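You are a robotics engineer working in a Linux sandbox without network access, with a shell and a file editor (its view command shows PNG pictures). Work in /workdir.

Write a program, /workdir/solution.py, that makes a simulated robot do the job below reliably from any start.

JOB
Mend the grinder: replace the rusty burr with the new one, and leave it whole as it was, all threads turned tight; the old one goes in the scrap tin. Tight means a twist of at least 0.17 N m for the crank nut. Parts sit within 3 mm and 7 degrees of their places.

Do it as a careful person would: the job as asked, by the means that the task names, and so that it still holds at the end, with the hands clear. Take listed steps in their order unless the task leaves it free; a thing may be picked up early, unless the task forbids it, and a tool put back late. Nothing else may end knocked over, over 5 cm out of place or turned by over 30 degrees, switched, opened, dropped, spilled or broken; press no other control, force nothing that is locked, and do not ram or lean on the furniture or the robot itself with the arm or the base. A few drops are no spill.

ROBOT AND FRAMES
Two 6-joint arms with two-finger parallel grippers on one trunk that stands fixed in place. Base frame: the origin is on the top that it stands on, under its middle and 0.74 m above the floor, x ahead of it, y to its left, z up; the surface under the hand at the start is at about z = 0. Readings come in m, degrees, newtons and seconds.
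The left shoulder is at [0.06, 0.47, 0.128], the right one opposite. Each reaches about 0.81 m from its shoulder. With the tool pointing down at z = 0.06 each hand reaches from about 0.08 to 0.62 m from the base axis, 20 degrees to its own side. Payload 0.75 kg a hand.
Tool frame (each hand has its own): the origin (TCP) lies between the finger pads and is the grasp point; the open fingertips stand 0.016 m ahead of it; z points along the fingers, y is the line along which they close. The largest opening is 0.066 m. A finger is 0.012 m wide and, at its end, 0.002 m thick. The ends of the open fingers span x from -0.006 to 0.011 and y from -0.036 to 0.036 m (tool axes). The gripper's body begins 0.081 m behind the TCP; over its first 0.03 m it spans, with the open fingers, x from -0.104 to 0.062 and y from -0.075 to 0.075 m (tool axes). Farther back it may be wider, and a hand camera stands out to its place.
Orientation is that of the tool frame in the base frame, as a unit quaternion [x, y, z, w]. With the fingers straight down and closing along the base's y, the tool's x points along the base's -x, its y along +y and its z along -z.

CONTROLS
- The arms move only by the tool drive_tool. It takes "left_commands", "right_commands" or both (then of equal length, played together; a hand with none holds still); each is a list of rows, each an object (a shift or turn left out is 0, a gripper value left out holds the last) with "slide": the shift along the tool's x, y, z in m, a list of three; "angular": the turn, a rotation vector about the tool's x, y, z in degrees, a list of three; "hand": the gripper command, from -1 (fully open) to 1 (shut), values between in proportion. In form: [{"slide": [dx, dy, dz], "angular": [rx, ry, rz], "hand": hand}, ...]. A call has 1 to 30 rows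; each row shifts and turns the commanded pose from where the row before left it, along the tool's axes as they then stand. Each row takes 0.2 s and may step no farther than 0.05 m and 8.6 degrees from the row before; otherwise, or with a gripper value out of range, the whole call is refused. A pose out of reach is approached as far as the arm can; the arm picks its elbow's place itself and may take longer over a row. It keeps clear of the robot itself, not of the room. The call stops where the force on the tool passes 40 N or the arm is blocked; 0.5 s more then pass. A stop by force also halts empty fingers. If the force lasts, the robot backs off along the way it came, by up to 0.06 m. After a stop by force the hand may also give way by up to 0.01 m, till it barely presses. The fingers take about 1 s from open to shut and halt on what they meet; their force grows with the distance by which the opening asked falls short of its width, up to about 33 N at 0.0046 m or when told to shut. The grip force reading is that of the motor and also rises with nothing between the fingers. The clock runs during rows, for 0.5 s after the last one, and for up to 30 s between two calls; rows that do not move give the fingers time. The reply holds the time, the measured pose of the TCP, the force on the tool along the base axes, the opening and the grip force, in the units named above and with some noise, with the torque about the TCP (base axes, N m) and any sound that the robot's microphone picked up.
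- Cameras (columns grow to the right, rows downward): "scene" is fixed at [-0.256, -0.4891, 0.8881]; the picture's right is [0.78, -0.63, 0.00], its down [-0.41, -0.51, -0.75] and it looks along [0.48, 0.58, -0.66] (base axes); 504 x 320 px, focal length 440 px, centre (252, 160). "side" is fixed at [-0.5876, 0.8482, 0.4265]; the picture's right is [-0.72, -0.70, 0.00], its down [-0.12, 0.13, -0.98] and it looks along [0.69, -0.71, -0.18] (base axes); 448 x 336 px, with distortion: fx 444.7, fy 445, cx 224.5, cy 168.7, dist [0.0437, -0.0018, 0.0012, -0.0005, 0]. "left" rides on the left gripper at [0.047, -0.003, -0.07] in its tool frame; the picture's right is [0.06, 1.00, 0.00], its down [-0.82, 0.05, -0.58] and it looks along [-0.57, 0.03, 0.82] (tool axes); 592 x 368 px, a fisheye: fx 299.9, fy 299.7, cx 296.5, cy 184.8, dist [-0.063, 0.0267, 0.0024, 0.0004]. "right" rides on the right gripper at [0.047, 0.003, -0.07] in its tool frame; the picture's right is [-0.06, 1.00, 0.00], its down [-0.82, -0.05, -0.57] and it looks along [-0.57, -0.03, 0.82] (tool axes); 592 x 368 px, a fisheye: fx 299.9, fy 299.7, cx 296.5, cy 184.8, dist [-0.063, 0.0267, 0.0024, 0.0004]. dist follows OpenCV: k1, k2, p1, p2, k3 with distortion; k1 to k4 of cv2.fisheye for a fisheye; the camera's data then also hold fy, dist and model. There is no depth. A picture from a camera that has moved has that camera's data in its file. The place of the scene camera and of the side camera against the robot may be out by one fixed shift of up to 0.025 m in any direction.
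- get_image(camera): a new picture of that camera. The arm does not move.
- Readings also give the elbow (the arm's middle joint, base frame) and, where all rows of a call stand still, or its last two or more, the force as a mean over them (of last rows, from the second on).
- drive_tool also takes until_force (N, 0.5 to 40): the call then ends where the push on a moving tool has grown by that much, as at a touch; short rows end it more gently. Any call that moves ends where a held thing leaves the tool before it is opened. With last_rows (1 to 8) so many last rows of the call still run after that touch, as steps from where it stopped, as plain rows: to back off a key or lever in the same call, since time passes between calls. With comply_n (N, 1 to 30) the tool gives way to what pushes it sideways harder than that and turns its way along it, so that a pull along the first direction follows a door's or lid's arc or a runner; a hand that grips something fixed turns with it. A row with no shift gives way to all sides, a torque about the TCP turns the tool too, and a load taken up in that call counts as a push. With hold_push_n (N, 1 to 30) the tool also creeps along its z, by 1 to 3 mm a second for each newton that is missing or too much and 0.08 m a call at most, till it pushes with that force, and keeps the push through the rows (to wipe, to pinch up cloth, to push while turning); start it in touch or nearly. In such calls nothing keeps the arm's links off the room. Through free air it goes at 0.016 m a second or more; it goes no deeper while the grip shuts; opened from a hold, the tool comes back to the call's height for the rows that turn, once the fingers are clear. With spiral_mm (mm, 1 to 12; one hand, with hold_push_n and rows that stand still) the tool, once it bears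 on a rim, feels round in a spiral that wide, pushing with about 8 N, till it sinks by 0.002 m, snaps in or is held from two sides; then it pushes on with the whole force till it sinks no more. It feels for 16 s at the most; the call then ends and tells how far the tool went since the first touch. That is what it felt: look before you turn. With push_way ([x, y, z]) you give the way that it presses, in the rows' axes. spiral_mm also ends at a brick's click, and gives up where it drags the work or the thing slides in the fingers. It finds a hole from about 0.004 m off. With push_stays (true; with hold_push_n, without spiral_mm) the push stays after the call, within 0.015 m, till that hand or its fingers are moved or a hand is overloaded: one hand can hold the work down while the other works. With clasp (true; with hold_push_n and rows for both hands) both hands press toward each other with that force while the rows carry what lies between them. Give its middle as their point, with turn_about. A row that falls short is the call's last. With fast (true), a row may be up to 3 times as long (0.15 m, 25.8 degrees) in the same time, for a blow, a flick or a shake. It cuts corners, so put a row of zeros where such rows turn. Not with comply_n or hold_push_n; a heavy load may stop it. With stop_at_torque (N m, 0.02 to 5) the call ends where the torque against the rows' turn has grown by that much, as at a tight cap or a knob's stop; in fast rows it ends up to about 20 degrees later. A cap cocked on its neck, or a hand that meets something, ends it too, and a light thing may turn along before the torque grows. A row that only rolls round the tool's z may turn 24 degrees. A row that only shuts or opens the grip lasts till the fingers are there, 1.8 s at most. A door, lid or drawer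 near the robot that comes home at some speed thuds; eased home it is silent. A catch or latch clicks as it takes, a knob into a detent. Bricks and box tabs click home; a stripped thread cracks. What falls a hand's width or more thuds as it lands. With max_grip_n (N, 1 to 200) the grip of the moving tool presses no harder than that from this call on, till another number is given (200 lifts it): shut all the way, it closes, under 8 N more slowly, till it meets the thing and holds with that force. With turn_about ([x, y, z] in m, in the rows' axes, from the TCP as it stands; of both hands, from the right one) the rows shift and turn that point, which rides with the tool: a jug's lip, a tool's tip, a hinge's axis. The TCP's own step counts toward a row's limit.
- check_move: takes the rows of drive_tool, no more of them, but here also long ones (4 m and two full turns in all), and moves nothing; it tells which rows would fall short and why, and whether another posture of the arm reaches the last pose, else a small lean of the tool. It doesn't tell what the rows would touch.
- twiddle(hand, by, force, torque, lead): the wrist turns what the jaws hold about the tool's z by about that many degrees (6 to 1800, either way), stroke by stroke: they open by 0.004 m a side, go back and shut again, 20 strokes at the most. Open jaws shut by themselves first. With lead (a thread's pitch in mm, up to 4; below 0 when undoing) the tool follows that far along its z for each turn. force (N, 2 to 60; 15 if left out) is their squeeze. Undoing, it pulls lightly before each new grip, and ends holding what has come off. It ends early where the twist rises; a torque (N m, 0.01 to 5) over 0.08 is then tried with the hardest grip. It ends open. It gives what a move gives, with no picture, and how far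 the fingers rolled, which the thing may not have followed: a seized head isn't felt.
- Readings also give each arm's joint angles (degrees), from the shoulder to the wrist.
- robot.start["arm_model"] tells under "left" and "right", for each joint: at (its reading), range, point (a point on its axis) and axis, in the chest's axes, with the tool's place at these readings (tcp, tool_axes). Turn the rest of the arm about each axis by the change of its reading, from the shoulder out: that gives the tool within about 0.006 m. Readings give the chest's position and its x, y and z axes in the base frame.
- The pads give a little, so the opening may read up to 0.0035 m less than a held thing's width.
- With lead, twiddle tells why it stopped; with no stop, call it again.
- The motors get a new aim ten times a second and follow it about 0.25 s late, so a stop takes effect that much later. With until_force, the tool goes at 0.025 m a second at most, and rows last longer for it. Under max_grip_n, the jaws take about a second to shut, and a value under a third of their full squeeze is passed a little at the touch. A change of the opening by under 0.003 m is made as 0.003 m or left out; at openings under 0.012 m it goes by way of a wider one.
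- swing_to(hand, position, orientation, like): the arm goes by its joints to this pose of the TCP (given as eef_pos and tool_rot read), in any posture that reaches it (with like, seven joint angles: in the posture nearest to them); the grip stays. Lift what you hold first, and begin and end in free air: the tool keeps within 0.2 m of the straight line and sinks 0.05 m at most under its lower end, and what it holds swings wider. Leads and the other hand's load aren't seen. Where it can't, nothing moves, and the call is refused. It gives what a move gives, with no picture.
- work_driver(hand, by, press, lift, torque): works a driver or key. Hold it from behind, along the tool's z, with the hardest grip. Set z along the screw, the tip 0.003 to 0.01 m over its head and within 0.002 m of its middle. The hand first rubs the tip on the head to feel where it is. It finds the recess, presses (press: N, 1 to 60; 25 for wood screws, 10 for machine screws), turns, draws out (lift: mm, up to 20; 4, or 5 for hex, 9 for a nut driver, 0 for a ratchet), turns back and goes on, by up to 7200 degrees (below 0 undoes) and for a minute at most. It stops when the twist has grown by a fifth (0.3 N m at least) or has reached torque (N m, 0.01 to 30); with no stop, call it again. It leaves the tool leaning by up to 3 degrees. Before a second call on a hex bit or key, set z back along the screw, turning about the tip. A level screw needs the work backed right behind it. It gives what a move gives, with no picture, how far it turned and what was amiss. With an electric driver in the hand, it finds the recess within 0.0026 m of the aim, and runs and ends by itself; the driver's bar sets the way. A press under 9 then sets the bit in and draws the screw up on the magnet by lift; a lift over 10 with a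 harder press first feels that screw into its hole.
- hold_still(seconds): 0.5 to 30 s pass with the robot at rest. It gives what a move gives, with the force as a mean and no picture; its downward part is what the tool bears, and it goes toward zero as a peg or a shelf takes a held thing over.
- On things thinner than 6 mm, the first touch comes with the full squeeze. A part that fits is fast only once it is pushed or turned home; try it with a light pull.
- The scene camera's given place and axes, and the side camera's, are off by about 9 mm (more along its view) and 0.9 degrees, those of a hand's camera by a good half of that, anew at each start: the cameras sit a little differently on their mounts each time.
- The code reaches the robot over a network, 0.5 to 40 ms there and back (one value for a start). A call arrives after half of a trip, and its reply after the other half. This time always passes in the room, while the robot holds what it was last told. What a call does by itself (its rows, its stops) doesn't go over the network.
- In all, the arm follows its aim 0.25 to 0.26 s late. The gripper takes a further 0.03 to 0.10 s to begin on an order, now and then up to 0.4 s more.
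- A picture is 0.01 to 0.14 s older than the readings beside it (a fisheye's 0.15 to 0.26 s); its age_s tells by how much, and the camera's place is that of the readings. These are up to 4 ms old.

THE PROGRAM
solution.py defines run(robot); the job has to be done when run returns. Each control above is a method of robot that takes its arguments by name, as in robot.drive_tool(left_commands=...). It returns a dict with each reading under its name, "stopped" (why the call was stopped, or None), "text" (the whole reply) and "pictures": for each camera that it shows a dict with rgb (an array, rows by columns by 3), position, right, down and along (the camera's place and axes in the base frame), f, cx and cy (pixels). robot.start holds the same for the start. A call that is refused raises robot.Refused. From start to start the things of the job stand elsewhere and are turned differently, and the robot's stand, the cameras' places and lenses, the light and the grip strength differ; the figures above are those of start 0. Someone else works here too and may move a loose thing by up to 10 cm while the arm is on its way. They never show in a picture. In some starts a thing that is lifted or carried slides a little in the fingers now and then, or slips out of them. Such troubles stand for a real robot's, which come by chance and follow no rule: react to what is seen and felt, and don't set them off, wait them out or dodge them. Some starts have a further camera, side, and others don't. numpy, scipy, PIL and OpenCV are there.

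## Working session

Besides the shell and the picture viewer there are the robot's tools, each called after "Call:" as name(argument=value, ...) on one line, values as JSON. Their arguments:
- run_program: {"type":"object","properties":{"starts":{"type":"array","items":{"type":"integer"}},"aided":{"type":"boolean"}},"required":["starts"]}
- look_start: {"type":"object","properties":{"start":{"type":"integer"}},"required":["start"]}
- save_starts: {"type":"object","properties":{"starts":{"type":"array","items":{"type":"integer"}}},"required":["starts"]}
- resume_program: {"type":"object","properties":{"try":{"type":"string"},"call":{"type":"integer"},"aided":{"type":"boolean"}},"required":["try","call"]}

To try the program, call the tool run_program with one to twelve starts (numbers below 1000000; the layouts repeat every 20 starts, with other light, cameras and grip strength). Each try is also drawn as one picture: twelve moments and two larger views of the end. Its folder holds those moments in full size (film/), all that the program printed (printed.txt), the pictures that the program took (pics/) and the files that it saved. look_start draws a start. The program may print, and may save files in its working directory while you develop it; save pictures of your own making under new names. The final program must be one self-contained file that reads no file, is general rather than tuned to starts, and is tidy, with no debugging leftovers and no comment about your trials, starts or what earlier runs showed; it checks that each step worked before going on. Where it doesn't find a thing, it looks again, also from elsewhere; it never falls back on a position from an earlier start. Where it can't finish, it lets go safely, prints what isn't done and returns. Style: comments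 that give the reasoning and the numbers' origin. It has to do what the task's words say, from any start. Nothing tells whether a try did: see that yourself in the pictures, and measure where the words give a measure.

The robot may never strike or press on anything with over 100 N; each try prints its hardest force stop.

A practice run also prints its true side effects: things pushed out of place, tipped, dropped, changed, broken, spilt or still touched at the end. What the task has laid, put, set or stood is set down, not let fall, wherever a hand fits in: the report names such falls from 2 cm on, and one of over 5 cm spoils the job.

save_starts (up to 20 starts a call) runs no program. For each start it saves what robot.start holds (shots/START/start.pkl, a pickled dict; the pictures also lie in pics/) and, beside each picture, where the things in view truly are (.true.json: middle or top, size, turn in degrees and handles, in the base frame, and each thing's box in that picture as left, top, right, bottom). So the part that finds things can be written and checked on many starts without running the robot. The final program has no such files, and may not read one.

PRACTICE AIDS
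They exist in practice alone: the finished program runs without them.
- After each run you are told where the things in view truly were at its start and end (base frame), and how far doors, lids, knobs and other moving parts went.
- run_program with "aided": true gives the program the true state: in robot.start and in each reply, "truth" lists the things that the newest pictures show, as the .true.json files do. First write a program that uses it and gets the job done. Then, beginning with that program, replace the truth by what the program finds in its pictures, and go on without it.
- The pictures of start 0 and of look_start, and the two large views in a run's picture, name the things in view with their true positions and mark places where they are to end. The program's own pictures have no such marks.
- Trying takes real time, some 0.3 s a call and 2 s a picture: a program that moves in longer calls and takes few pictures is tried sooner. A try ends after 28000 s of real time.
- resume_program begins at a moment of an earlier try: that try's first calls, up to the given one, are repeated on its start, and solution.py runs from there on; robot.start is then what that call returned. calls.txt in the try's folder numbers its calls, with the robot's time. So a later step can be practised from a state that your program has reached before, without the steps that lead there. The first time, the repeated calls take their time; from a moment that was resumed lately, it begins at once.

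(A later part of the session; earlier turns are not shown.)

View /workdir/runs/043_start153/film.png

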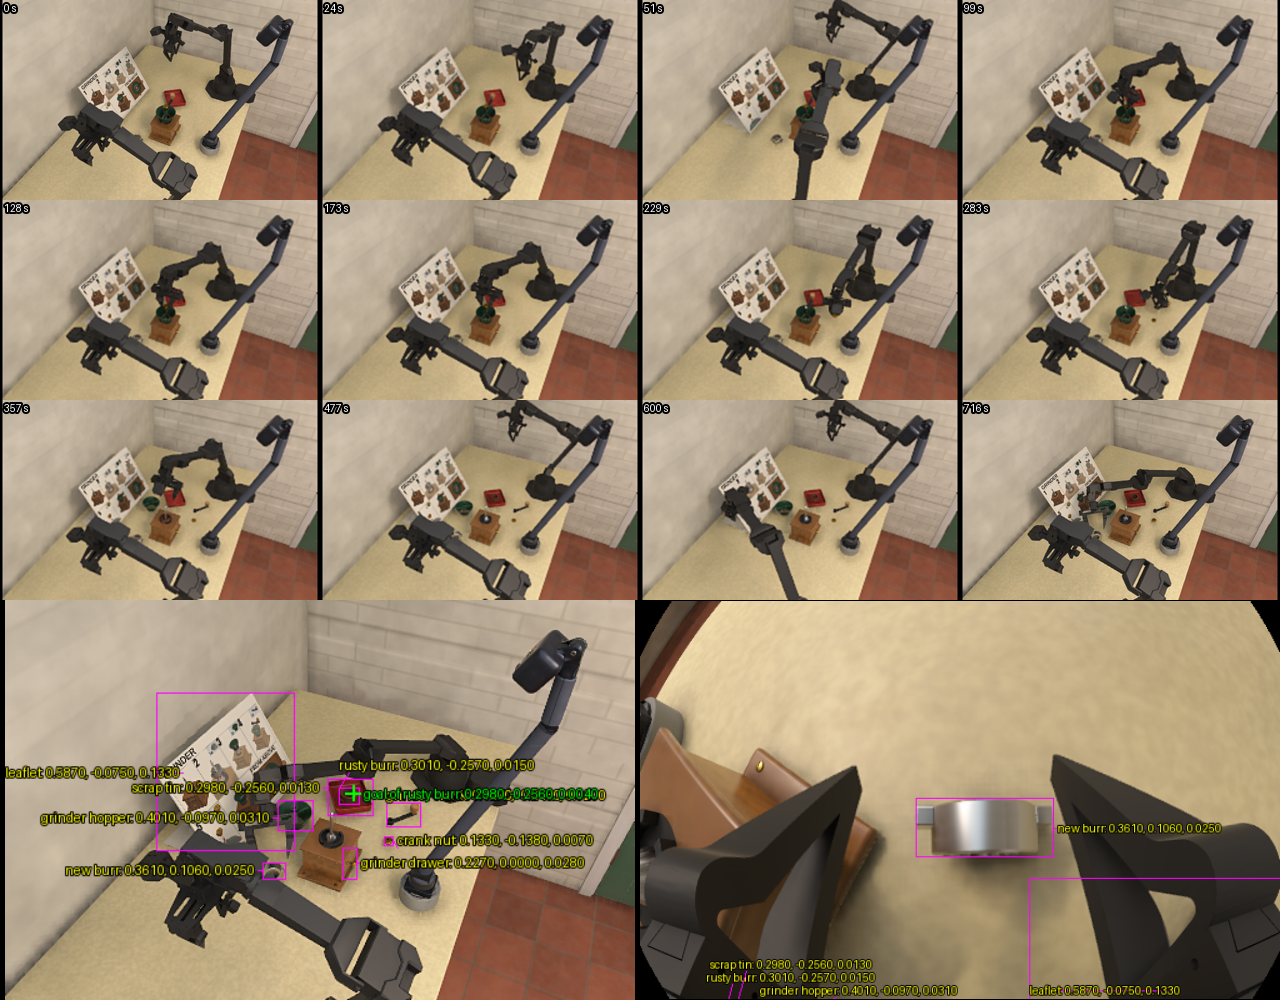

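```bash
cd /workdir && ls runs/043_start153 runs/043_start153/film && ls runs/043_start153/pics | tail -30 && tail -130 runs/043_start153/calls.txt | cut -c1-260
```

```text
runs/043_start153:
calls.txt
film
film.png
pics
printed.txt
solution.py

runs/043_start153/film:
00_0s.png
01_24s.png
02_51s.png
03_99s.png
04_128s.png
05_173s.png
06_229s.png
07_283s.png
08_357s.png
09_477s.png
10_600s.png
11_716s.png
337_left.json
337_left.png
340_left.json
340_left.png
344_left.json
344_left.png
347_left.json
347_left.png
351_right.json
351_right.png
355_right.json
355_right.png
359_left.json
359_left.png
363_left.json
363_left.png
367_left.json
367_left.png
371_right.json
371_right.png
376_right.json
376_right.png
383_right.json
383_right.png
386_right.json
386_right.png
391_right.json
391_right.png
395_right.json
395_right.png
248 408.1 s get_image
249 413.9 s drive_tool
250 418.2 s drive_tool
251 422.4 s drive_tool
252 423.4 s hold_still
253 423.4 s get_image
254 425.4 s drive_tool
255 426.4 s hold_still
256 426.5 s get_image
257 427.7 s drive_tool
258 429.2 s drive_tool
259 429.9 s drive_tool
260 431.6 s drive_tool
261 433.3 s drive_tool
262 434.0 s drive_tool
263 435.1 s hold_still
264 435.1 s get_image
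265 437.3 s drive_tool
266 438.1 s swing_to
267 439.6 s drive_tool
268 440.4 s drive_tool
269 441.1 s drive_tool
270 442.8 s drive_tool
271 448.2 s drive_tool
272 449.2 s hold_still
273 449.2 s get_image
274 453.6 s drive_tool
275 454.6 s hold_still
276 454.7 s get_image
277 462.4 s drive_tool
278 466.9 s drive_tool
279 468.0 s hold_still
280 468.0 s get_image
281 477.1 s drive_tool
282 481.4 s drive_tool
283 482.5 s hold_still
284 482.5 s get_image
285 491.6 s drive_tool
286 492.6 s hold_still
287 492.6 s get_image
288 497.2 s drive_tool
289 498.2 s hold_still
290 498.3 s get_image
291 504.5 s drive_tool
292 508.6 s drive_tool
293 509.7 s hold_still
294 509.7 s get_image
295 515.6 s drive_tool
296 518.6 s drive_tool
297 519.6 s hold_still
298 519.6 s get_image
299 527.6 s drive_tool
300 528.7 s hold_still
301 528.7 s get_image
302 533.6 s drive_tool
303 534.7 s hold_still
304 534.7 s get_image
305 541.0 s drive_tool
306 542.0 s hold_still
307 542.0 s get_image
308 552.6 s drive_tool
309 557.0 s drive_tool
310 558.0 s hold_still
311 558.0 s get_image
312 565.4 s drive_tool
313 566.4 s hold_still
314 566.4 s get_image
315 572.4 s drive_tool
316 577.4 s drive_tool
317 578.4 s hold_still
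318 578.5 s get_image
319 588.0 s drive_tool
320 591.6 s drive_tool
321 592.6 s hold_still
322 592.6 s get_image
323 599.8 s drive_tool
324 600.8 s hold_still
325 600.8 s get_image
326 610.3 s drive_tool
327 612.9 s drive_tool
328 613.9 s hold_still
329 613.9 s get_image
330 614.8 s drive_tool
331 620.0 s drive_tool
332 625.1 s drive_tool
333 626.1 s hold_still
334 626.1 s get_image
335 634.3 s drive_tool
336 635.0 s drive_tool
337 637.0 s drive_tool
338 640.7 s drive_tool
339 641.7 s hold_still
340 641.8 s get_image
341 653.2 s drive_tool
342 654.2 s hold_still
343 654.3 s get_image
344 655.1 s drive_tool
345 660.1 s drive_tool
346 664.8 s drive_tool
347 665.8 s hold_still
348 665.9 s get_image
349 667.3 s drive_tool
350 668.4 s hold_still
351 668.4 s get_image
352 669.5 s drive_tool
353 671.2 s drive_tool
354 671.9 s drive_tool
355 672.9 s drive_tool
356 673.6 s swing_to
357 674.4 s drive_tool
358 675.1 s drive_tool
359 678.8 s drive_tool
360 679.5 s drive_tool
361 683.0 s drive_tool
362 683.8 s drive_tool
363 687.4 s drive_tool
364 688.1 s drive_tool
365 691.6 s drive_tool
366 692.3 s drive_tool
367 695.8 s drive_tool
368 696.6 s drive_tool
369 700.2 s drive_tool
370 700.9 s drive_tool
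371 704.5 s drive_tool
372 705.2 s drive_tool
373 708.8 s drive_tool
374 709.5 s drive_tool
375 713.2 s drive_tool
376 713.9 s drive_tool
377 715.8 s drive_tool
```

```bash
cd /workdir && sed -n 520,1010p solution.py
```

```text
        tilt, the hand's lean and, most of all, any want of room for the hand."""
        ups = self.layings[:, 2]
        cost = (upright_worth * np.arccos(ups[:, 2].clip(-1, 1)) + slant(-ups @ grip.T[:3, 2])
                + 2 * np.maximum(0, -self.clearance(grip, ups)) / MM)
        return self.layings[cost.argmin()], cost.min()

    def rough_grips(self):
        """Grips from all sides on the part as it lies. The narrowest turn it least."""
        middle = apply(self.T, self.blobs[0].centre)
        for turn, lean, up in itertools.product(ALL_ROUND, range(-45, 46, 15), (0, 3 * MM)):
            R = downward(turn * DEG, lean * DEG)
            x, y, _ = ((self.points() - middle) @ R).T
            low, high = np.percentile(y[np.abs(x) < 0.015], (0, 100))
            T = pose(middle + R[:, 1] * (low + high) / 2 + up * UP, R) @ pose(-PAD)
            if high - low < OPEN - 0.01:
                yield Grip(inv(self.T) @ T, high - low, 50 * (high - low) + 200 * up, True)


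def slant(cosine):
    """The price of a hand that leans from straight down: 1 at 45 degrees."""
    return (np.arccos(np.clip(cosine, -1, 1)) / (45 * DEG)) ** 2


def grips_on(pad, width, turns, leans, at=(0, 0), point=PAD, cost=0.0):
    """Grips across an upright cylinder, with the given point of the tool at the height pad.
    width is the opening that is read on it; it is a little under the size, as the pads give."""
    return [Grip(pose(np.array([*at, pad]) * MM, downward(turn * DEG, lean * DEG)) @ pose(-point),
                 width * MM, cost) for turn in turns for lean in leans]


def opening(width):
    """12 mm to spare on each side: safe for the approach, yet clear of the neighbours."""
    return min(OPEN, width + 0.024)


def body():
    """Bare steel only mirrors what is round it, so it hides things but gives no outline."""
    return Thing("grinder", [
        Box("wood", (-60.2, 60.2), (-60.2, 60.2), (88.8, 97)),
        Box("wood", (-54.5, 54.5), (-54.5, 54.5), (10, 88.8)),
        Box("wood", (-61.2, 61.2), (-77, 77), (0, 10)),
        Box("mirror", (-72, -54), (-7, 7), (27, 41)),
        Lathe("black", [(31.9, 97), (31.9, 107.5), (26, 107.5)], rims=[0, 1]),
        Lathe("mirror", [(5, 97), (5, 180), (3, 180), (3, 194), (0, 194)], rims=[]),
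    ], [("green", (0, 0, 150), 24, 48)])


def tin():
    walls = ([Box("red", x, (-53, 53), (0, 25)) for x in ((-63, -62), (62, 63))]
             + [Box("red", (-63, 63), y, (0, 25)) for y in ((-53, -52), (52, 53))])
    return Thing("scrap tin", [Box("red", (-62, 62), (-52, 52), (0, 4))] + walls,
                 [("red", (0, 0, 15), 0, 58)], math.pi)


def nut():
    """It is held on the wrist's axis, so that the last joint alone can turn it."""
    return Part("crank nut", [
        Lathe("brass", [(3.2, 181), (7, 181), (7, 186), (12.05, 186), (12.7, 186.65),
                        (12.7, 194.35), (12.05, 195), (3.6, 195)], rims=range(1, 7)),
        Lathe("brass", [(3.6, 195), (3.2, 195), (3.2, 181)], rims=[1, 2], sharp=True),
    ], [("brass", (0, 0, 190), 4, 12)], 0, [(0, 0), (43, 0), (90, 0), (180, 0)], roll=15,
        gates=[13], grips=grips_on(185.5, 23.8, ALL_ROUND, [0], point=PAD * UP),
        rescues=grips_on(188.5, 23.8, ALL_ROUND, ALL_ROUND))


def crank():
    """Its gates are the shaft's tip and the flat that drives it. A lean of 12 degrees shows the
    camera its hub. It tumbles about its long arm, so a rescue takes the knob; standing on its
    head it hides that, and is first laid on its side by the arm."""
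    return Part("crank", [
        Lathe("black", [(4, 169), (10.9, 169), (10.9, 181), (4, 181)], rims=[1, 2]),
        Box("black", (-6.9, 6.9), (-89, 0), (169.5, 174)),
        Lathe("wood", [(7, 174), (7, 181.1), (12.9, 189), (12.9, 203.9), (10.6, 207.5), (7, 209),
                       (0, 209)], rims=range(6), at=(0, -82.2)),
    ], [("wood", (0, -82.2, 197), 0, 12), ("black", (0, 0, 175), 4, 11)], 2 * math.pi,
        [(0, 0), (75, 0), (-75, 0), (132, -17), (-132, 17), (162, -90)], roll=360,
        gates=[25, 11], grips=grips_on(175, 21.5, (-90, 90), [12]),
        rescues=grips_on(196, 25.5, ALL_ROUND, range(-120, 121, 15), at=(0, -82.2))
        + grips_on(173, 13.3, (-90, 90), (165, 180, 195), at=(0, -52)))


def hopper():
    """Its enamel is so glossy that the cone's outside may take any colour. A rescue takes the
    hub from above or, as it barely fits between the fingers, at some cost the collar from below."""
    return Part("hopper", [
        Lathe("green", [(50.3, 151), (50.3, 152), (47.7, 152), (25.5, 118), (25.5, 107),
                        (29.1, 107), (29.1, 119.5)], rims=[0, 1, 4, 5], sharp=True),
        Lathe("any", [(29.1, 119.5), (50.3, 151)], rims=[1]),
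        Lathe("green", [(5, 138), (10.9, 138), (10.9, 169), (5, 169)], rims=[1, 2], sharp=True),
        Box("green", (-4, 4), (-44, 44), (144, 149), sharp=True),
    ], [("green", (0, 0, 145), 20, 46)], math.pi, [(0, 0), (64, 0), (157, 0), (180, 0)], roll=15,
        gates=[56, 42, 12], grips=grips_on(153, 21.5, (-90, 90), [12]),
        rescues=grips_on(160, 21.5, ALL_ROUND, range(-45, 46, 15))
        + grips_on(113, 57.5, ALL_ROUND, [*range(-180, -104, 10), *range(110, 180, 10)], cost=1))


def burr(name, face, wall):
    """A ring with two ears, held above them for its seat and between them for a rescue from
    below. The new one's faces look grey, while its walls mirror what is round it.
    Seen from the side, it shows as a patch rather than a ring."""
    ears = [Box(face, (-8.4, 8.4), y, (97, 106), sharp=True) for y in ((24, 32.1), (-32.1, -24))]
    return Part(name, [
        Lathe(face, [(24.9, 118.3), (24.9, 119), (20.6, 119)], rims=[1, 2], sharp=True),
        Lathe(face, [(16.6, 97), (24.9, 97), (24.9, 97.7)], rims=[1], sharp=True),
        Lathe(wall, [(24.9, 97.7), (24.9, 118.3)], rims=[]),
        Lathe(wall, [(20.6, 119), (16.6, 97)], rims=[]),
    ] + ears, [(face, (0, 0, 108), 17, 25), (face, (0, 0, 108), 0, 14)], math.pi,
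        [(0, 0), (90, -30), (90, 0), (90, 30), (180, 0)], roll=180, gates=[11],
        grips=[grip for turn in range(-60, 61, 15) for grip in
               grips_on(114.3, 49.5, (turn - 90, turn + 90), (12, 24), cost=(turn / 60) ** 2)],
        rescues=grips_on(114.3, 49.5, ALL_ROUND, range(-45, 46, 15))
        + grips_on(108, 49.5, (-120, -90, -60, 60, 90, 120), ALL_ROUND))


@functools.lru_cache
def hand_points(width):
    """Points on the fingers, their rail, the camera, the motor's box and the wrist: x range,
    y range and z in mm, from the gripper's data and its pictures."""
    half = width / MM / 2
    blocks = [((0, 10), (half, half + 3), 16), ((-8, 14), (half, half + 10), -6),
              ((-18, 18), (half, half + 20), -28), ((-27, 20), (half, half + 32), -52),
              ((-28, 28), (0, 80), -72), ((40, 66), (0, 22), -58), ((-104, -50), (0, 45), -94),
              ((-50, 62), (0, 45), -100), ((-50, 62), (0, 45), -125), ((-45, 45), (0, 45), -150),
              ((-45, 45), (0, 45), -175)]
    points = np.vstack([Box("black", x, y, (z, z)).hull for x, y, z in blocks])
    return np.unique(np.vstack([points, points * (1, -1, 1)]), axis=0)


def finger_edges(width):
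    """Three straight outline edges of each finger, as (side, from, to) in the tool frame."""
    for side in (-1, 1):
        near, far = (np.array([x * MM, side * width / 2, 16 * MM]) for x in (9.6, -0.8))
        yield side, far + 55 * MM * np.array([-0.37, side * 0.10, -1]), far
        yield side, far, near
        yield side, near, near + 22 * MM * np.array([0.20, side * 0.43, -1])


def finger_outline(view, width, T):
    """The outline of the fingertips, with the tool at T in the camera's frame."""
    points, tangents = [], []
    for side, a, b in finger_edges(width):
        share = np.linspace(0.12, 0.88, max(8, int(np.linalg.norm(b - a) / (1.5 * MM))))
        points.append(a + np.outer(share, b - a))
        tangents.append(np.tile(side * (b - a), (len(share), 1)))
    points = apply(T, np.vstack(points))
    pixels, normals = normals_of(view, points, np.vstack(tangents) @ T[:3, :3].T)
    keep = view.shows(pixels)
    return Outline(points[keep], pixels[keep], normals[keep], np.full(keep.sum(), "black"))


def hide_fingers(view, width, T):
    """Marks the pixels that the fingers and their carriers cover."""
    for side in (-1, 1):
        corners = np.array([(-27, 7, -54), (-0.8, 0, 16), (9.6, 0, 16), (13.6, 8.6, -4),
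                            (17, 30, -20), (18, 70, -22), (-27, 90, -54)]) * (MM, side * MM, MM)
        corners[:, 1] += side * width / 2
        rim = np.vstack([np.linspace(a, b, 10) for a, b in zip(corners, np.roll(corners, -1, 0))])
        shape = [np.round(view.project(apply(T, rim))).astype(np.int32)]
        cv2.fillPoly(view.hidden, shape, 1)
        cv2.polylines(view.hidden, shape, True, 1, 7)
    # The lens shows nothing of use beyond 62 degrees from its axis.
    pixels = np.dstack(np.meshgrid(np.arange(view.width), np.arange(view.height)))
    view.hidden[view.rays(pixels)[..., 2] < math.cos(62 * DEG)] = 1


# ---------------------------------------------------------------- one arm and its camera

# Of the seven joint readings, the third is always 0.
JOINTS = [0, 1, 3, 4, 5, 6]
# Friction lets each joint stand anywhere within this band round its command (measured by
# running the joints slowly to and fro).
PLAY = np.array([0.72, 1.45, 1.2, 0.35, 0.5, 0.65]) * DEG
# From arm_model: the wrist lies this far behind the TCP, and two links of about equal length
# join it to the shoulder. At REACH the elbow is still bent by 15 degrees.
WRIST, LINK, REACH = 0.2, 0.303, 0.601


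class Hand:
    """An arm. Its poses are true ones: the readings q plus joint offsets found by its camera.

    eye is the camera's pose in the tool frame and held that of the load. squeezed is the opening
    at which the load was taken, clearest the share of its outline that its last measure showed.
    """

    def __init__(self, robot, side):
        self.robot, self.side = robot, side
        model, chest = robot.start["arm_model"][side], np.array(robot.start["chest position"])
        self.tool = pose(np.array(model["tcp"]) + chest, square_up(model["tool_axes"]))
        self.points = np.array(model["point"])[JOINTS] + chest
        axes = np.array(model["axis"])[JOINTS]
        # The arms mirror each other. Here the last joint of both counts the way a nut is undone.
        self.signs = np.r_[np.ones(5), -np.sign(axes[5] @ self.tool[:3, 2])]
        self.axes = axes * (self.signs / np.linalg.norm(axes, axis=1))[:, None]
        self.at = np.radians(model["at"])[JOINTS] * self.signs
        self.range = np.radians(model["range"])[JOINTS].T + [[DEG], [-DEG]]
        self.shoulder = self.points[1]
        self.offset, self.sag = np.zeros(6), np.zeros(6)
        self.load, self.held, self.squeezed, self.clearest = None, None, 0.0, 0.0
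        self.read(robot.start)
        view = View(robot.start["pictures"][side])
        self.eye = inv(self.T) @ view.T
        self.eye_known = self.find_fingers(view)
        self.reset_command()

    def fk(self, q):
        """Tool pose and Jacobian at joint angles q."""
        T, axes, points = np.eye(4), [], []
        for axis, point, angle in zip(self.axes, self.points, q - self.at):
            axes.append(T[:3, :3] @ axis)
            points.append(apply(T, point))
            R = rot(axis * angle)
            T = T @ pose(point - R @ point, R)
        T, axes = T @ self.tool, np.array(axes)
        return T, np.vstack([np.cross(axes, T[:3, 3] - np.array(points)).T, axes.T])

    def ik(self, T, q):
        """Joint readings near q that bring the tool truly to T, or None."""
        q = q + self.offset
        for _ in range(40):
            now, J = self.fk(q)
            error = gap(now, T)
            if np.abs(error).max() < 5e-6:
                return q - self.offset
            step = np.linalg.solve(J.T @ J + 1e-6 * np.eye(6), J.T @ error)
            q = q + step * min(1, 0.4 / np.abs(step).max())
            q[2] = max(q[2], 3 * DEG)
        return None

    @property
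    def T(self):
        return self.fk(self.q + self.offset)[0]

    def bearing(self, place):
        """The direction of a place from the shoulder."""
        return math.atan2(place[1] - self.shoulder[1], place[0] - self.shoulder[0])

    def roll_at(self, T):
        """The last joint's angle with the tool at T."""
        return wrap(heading_of(T) - self.bearing(T[:3, 3]))

    def links(self, T):
        """Wrist and elbow with the tool at T."""
        wrist = T[:3, 3] - WRIST * T[:3, 2]
        out = wrist - self.shoulder
        over = UP - out * out[2] / (out @ out)
        rise = math.sqrt(max(0.0, LINK ** 2 - out @ out / 4))
        return wrist, self.shoulder + out / 2 + rise * over / np.linalg.norm(over)

    def strain(self, T):
        """0 for an easy posture, rising to about 1 at a joint's limit, and infinite beyond; the
        limits are the ranges in arm_model less a few degrees for the offsets.
        A wrist that is nearly straight spins wildly for small moves, so that is a limit too.
        An arm that is folded up would bring a camera that looks back against its own base."""
        wrist, elbow = self.links(T)
        span, forearm = np.linalg.norm(wrist - self.shoulder), (wrist - elbow) / LINK
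        bend = math.acos(np.clip(forearm @ T[:3, 2], -1, 1))
        hinge, lateral = np.cross(forearm, T[:3, 2]), toward(self.bearing(wrist) + math.pi / 2)
        roll = abs(math.atan2(hinge @ T[:3, 0], hinge @ T[:3, 1]))
        if (span > REACH or math.hypot(*(wrist - self.shoulder)[:2]) < 0.16 or roll > 160 * DEG
                or abs(self.roll_at(T)) > 160 * DEG or not 20 * DEG < bend < 123 * DEG
                or hinge @ lateral < 0 or span < 0.26 and roll > 85 * DEG):
            return math.inf
        return (max(0.0, span - 0.54) / (REACH - 0.54)) ** 2 + 0.5 * (roll / math.pi) ** 2

    def headroom(self, T):
        """How far the tool can rise from T; nothing here needs it higher than 0.38 m."""
        out = self.links(T)[0] - self.shoulder
        return min(math.sqrt(max(0.0, REACH ** 2 - out[:2] @ out[:2])) - out[2], 0.38 - T[2, 3])

    def between(self, A, B, share):
        """A pose on the way from A to B that turns the way the last joint's range allows."""
        turn = self.bearing(B[:3, 3]) + self.roll_at(B) - self.bearing(A[:3, 3]) - self.roll_at(A)
        tilt = rotvec(rot(-turn * UP) @ B[:3, :3] @ A[:3, :3].T)
        return pose(A[:3, 3] + share * (B[:3, 3] - A[:3, 3]),
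                    rot(share * turn * UP) @ rot(share * tilt) @ A[:3, :3])

    def read(self, reply):
        """Takes this arm's readings from a reply, and passes the reply on."""
        side = self.side
        told = pose(reply[side + "_eef_pos"],
                    Rotation.from_quat(reply[side + "_tool_rot"]).as_matrix())
        q = np.radians(reply[side + "_joint angles"])[JOINTS] * self.signs
        # Angles come in steps of 0.1 degree, the place in steps of 0.1 mm: blend the two.
        T, J = self.fk(q)
        weight = np.repeat([1 / 1e-4, 1 / 1.2e-3], 3)
        A = J * weight[:, None]
        self.q = q + np.linalg.solve(A.T @ A + np.eye(6) / 8e-4 ** 2, A.T @ (gap(T, told) * weight))
        self.width = reply[side + "_gripper_width"]
        self.force = np.array(reply[side + "_wrist_force"])
        self.twist = reply[side + "_ft_torque"][2]
        return reply

    def reset_command(self):
        """Rows count from the commanded pose, which no reading tells. A swing of no length sets
        it to where the arm stands; where that is refused, it is near there anyway."""
        self.command, T = self.q.copy(), self.fk(self.q)[0]
        with contextlib.suppress(self.robot.Refused):
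            self.read(self.robot.swing_to(
                hand=self.side, position=T[:3, 3].tolist(),
                orientation=Rotation.from_matrix(T[:3, :3]).as_quat().tolist(),
                like=np.insert(self.q * self.signs / DEG, 2, 0).tolist()))

    def rows(self, start, end):
        """The rows from one joint command to the next, halved till drive_tool allows them."""
        step = gap(np.eye(4), inv(self.fk(start)[0]) @ self.fk(end)[0])
        most = 22 if np.array_equal(start[:5], end[:5]) else 8.4
        if np.linalg.norm(step[:3]) > 0.048 or np.linalg.norm(step[3:]) > most * DEG:
            return self.rows(start, (start + end) / 2) + self.rows((start + end) / 2, end)
        return [{"slide": step[:3].tolist(), "angular": (step[3:] / DEG).tolist()}]

    def send(self, commands, rest=0, **options):
        """Drives through joint commands and stands still for rest rows. Tells whether a stop on
        torque ended that; any other stop, or the loss of the load, is a setback."""
        commands, stopped = np.clip(commands, *self.range), None
        rows = sum(map(self.rows, [self.command, *commands], commands), []) + [{}] * rest
        while rows and not stopped:
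            call, rows = {self.side + "_commands": rows[:30]}, rows[30:]
            reply = self.read(self.robot.drive_tool(**call, **options))
            stopped = reply["stopped"] or "out of reach" in reply["text"] and "fell short"
        self.command = commands[-1]
        if stopped:
            self.reset_command()
        if self.load and (abs(self.width - self.squeezed) > 5 * MM
                          or "left the tool" in (stopped or "")):
            part = self.load
            self.let_go()
            raise Setback(f"the {part.name} slipped out of the fingers")
        if stopped and not (options and "torque" in stopped):
            raise Setback(f"the {self.side} arm {stopped}")
        return bool(stopped)

    def follow(self, path, touching=False):
        """Runs through joint readings, leading each joint by nearly half its play as it turns.
        What a joint still trails by in free air is its sag under the load."""
        for piece in np.array_split(np.array(path), math.ceil(len(path) / 27)):
            start, last, command = self.q, self.q, self.command
            sense, commands = np.zeros(6), []
            for q in piece:
                turns = np.abs(q - last) > 0.1 * DEG
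                sense = np.where(turns, np.sign(q - last), sense)
                command = np.where(turns, q + self.sag + 0.85 * sense * PLAY / 2, command)
                last = np.where(turns, q, last)
                commands.append(command)
            self.send(commands, rest=1)
            slid = (sense != 0) & (np.abs(self.q - start) > 0.3 * DEG) & (not touching)
            lag = self.command - self.q - 0.85 * sense * PLAY / 2
            self.sag += slid * 0.5 * (lag - self.sag)

    def line(self, *poses, step=0.015, touching=False):
        """Moves the tool in straight lines through poses, by step or 6 degrees a row at most."""
        start, q, path = self.T, self.q, []
        for T in poses:
            turn = np.linalg.norm(gap(start, self.between(start, T, 0.25))[3:]) * 4
            count = max(1, math.ceil(np.linalg.norm(T[:3, 3] - start[:3, 3]) / step),
                        math.ceil(turn / (6 * DEG)))
            for i in range(1, count + 1):
                q = self.ik(self.between(start, T, i / count), q)
                if q is None:
                    raise Setback(f"the {self.side} arm cannot reach {np.round(T[:3, 3], 3)}")
                path.append(q)
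            start = T
        self.follow(path, touching)

    def settle(self, T, within=0.5 * MM, tries=8, height=3.0):
        """Creeps onto T, by choice with the joints that friction already lets slide that way.
        The height may be off by so many times more. Joints that stick and slip cannot make the
        smallest steps, so each try asks for less."""
        # A turn counts as the shift that it makes 0.08 m away, the length of the largest part.
        weight = np.array([1, 1, 0.5, 0.08, 0.08, 0.08])
        for _ in range(tries):
            # Friction alone reads under 6 N upward; more means that something is in the way.
            if self.force[2] > 12:
                return self.relax()
            # In free air a joint stands within its play, so the sag cannot be far from its lag.
            lag = self.command - self.q
            self.sag = np.clip(self.sag, lag - 0.6 * PLAY, lag + 0.6 * PLAY)
            now, J = self.fk(self.q + self.offset)
            error = gap(now, T)
            if (math.hypot(*error[:2]) < within and abs(error[2]) < height * within
                    and np.linalg.norm(error[3:]) < max(0.8 * DEG, within / 0.06)):
                return
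            within *= 1.2
            # Each joint may go either way, at a cost that grows with the play it has to cross.
            A, lag = J * weight[:, None], lag - self.sag
            lever = np.linalg.norm(A, axis=0)
            slack = np.maximum(0, 0.4 - np.r_[lag / PLAY, -lag / PLAY])
            cost = np.diag(np.tile(lever, 2) * (0.12 + 0.7 * slack))
            both = nnls(np.vstack([np.c_[A, -A], cost]), np.r_[error * weight, np.zeros(12)])[0]
            step = both[:6] - both[6:]
            jump = np.sign(step) * np.maximum(0, 0.275 * PLAY - np.sign(step) * lag)
            step = np.clip((np.abs(step) * lever > 0.2 * MM) * (step + jump), -2 * DEG, 2 * DEG)
            self.send([self.command + step])

    def sink(self, drop, over=None):
        """A small step down. The heavy joints slide on evenly, as they need not turn back, while
        the light wrist steers toward the pose over. Tells how far the tool really sank."""
        now, J = self.fk(self.q + self.offset)
        step = np.linalg.solve(J, [0, 0, -drop, 0, 0, 0])
        if over is not None:
            step[3:] += 0.8 * np.linalg.solve(J[[0, 1, 5], 3:], gap(now, over)[[0, 1, 5]])
            sense = np.sign(step) * (np.abs(step) > 0.06 * DEG)
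            lag = sense * (self.command - self.q - self.sag)
            step[3:] += (sense * np.clip(0.35 * PLAY - lag, 0, 0.8 * PLAY))[3:]
        self.send([self.command + step])
        return now[2, 3] - self.T[2, 3]

    def roll(self, to, step=20 * DEG, **options):
        """Turns the last joint alone; tells whether a stop ended that early."""
        angles = np.linspace(self.command[5], to, 2 + int(abs(to - self.command[5]) / step))
        return self.send([np.r_[self.command[:5], angle] for angle in angles[1:]], 2, **options)

    def relax(self):
        """Takes the push off, so that nothing springs when the fingers open."""
        self.send([self.q + self.sag])

    def jaws(self, width):
        rows = [{"hand": float(np.clip(1 - 2 * width / OPEN, -1, 1))}]
        self.read(self.robot.drive_tool(**{self.side + "_commands": rows}))

    def take(self, part, grip):
        """Shuts the fingers; the opening tells whether they hold the part as was meant."""
        self.jaws(0)
        if self.width < 6 * MM or abs(self.width - grip.width) > 3 * MM and not grip.rough:
            raise Setback(f"the fingers did not close on the {part.name}")
        # The fingers have pushed it to the middle between them.
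        held = inv(self.T) @ part.T
        self.load, self.squeezed, self.clearest = part, self.width, 0.0
        self.held = pose((0, -(held @ grip.T)[1, 3], 0)) @ held

    @property
    def grip(self):
        return Grip(inv(self.held), self.squeezed, 0)

    def let_go(self, width=None):
        """Opens the fingers. Where the load then lies has to be seen anew."""
        if self.load:
            self.load.T, self.load.seen, self.load = self.T @ self.held, False, None
        self.jaws(width or opening(max(self.width, self.squeezed)))

    def look(self):
        """A picture with the camera's true place and the fingers masked out. It is up to 0.26 s
        old, so the arm rests first."""
        self.read(self.robot.hold_still(seconds=0.5))
        view = View(self.robot.get_image(camera=self.side)["pictures"][self.side])
        view.T = self.T @ self.eye
        if not self.eye_known and self.width > OPEN - MM:
            self.eye_known = self.find_fingers(view)
            view.T = self.T @ self.eye
        hide_fingers(view, self.width, inv(self.eye))
        return view

    def find_fingers(self, view):
        """Finds how the camera sits on the hand, from the open fingers' outline. Its given place
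        may be out by a centimetre or more, so all shifts up to 22 mm are tried first."""
        guess = inv(self.eye)
        edge = finger_outline(view, self.width, guess)
        steps = np.arange(-22, 23, 2.0) * MM
        shifts = np.stack(np.meshgrid(steps, steps, steps), -1).reshape(-1, 3)
        black = cv2.GaussianBlur(view.like["black"], (0, 0), 3)
        at, out = view.project(edge.points[::3, None] + shifts), 5 * edge.normals[::3, None]
        best = shifts[(sample(black, at - out) - sample(black, at + out)).mean(0).argmax()]
        found = fit(view, lambda T: finger_outline(view, self.width, T), pose(best) @ guess,
                    [5 * MM] * 3 + [0.35 * DEG, 0.15 * DEG, 0.35 * DEG], pose(PAD))
        if found.share > 0.8:
            self.eye = inv(found.T)
        return found.share > 0.8


# ---------------------------------------------------------------- finding things

def table_grid(cell):
    """Places all over the table, as far as the arms reach."""
    x, y = np.meshgrid(np.arange(-0.15, 0.75, cell), np.arange(-0.7, 0.7, cell), indexing="ij")
    return np.dstack([x, y, 0 * x])


def disc(radius, cell):
    """The distances from the middle of a square of cells that holds a circle."""
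    n = math.ceil(radius / cell)
    return np.hypot(*np.mgrid[-n:n + 1, -n:n + 1]) * cell


def places_of(view, blob, height, count=6):
    """Places at which the picture, seen as a map at some height, shows a blob."""
    cell = max(2 * MM, blob.outer / 12)
    grid = table_grid(cell) + height * UP
    like, shown = (np.float32(a) for a in view.match(blob.stuff, grid))
    r = disc(2.1 * blob.outer, cell)

    def mean(inner, outer):
        mask = (r >= inner) & (r <= outer)
```

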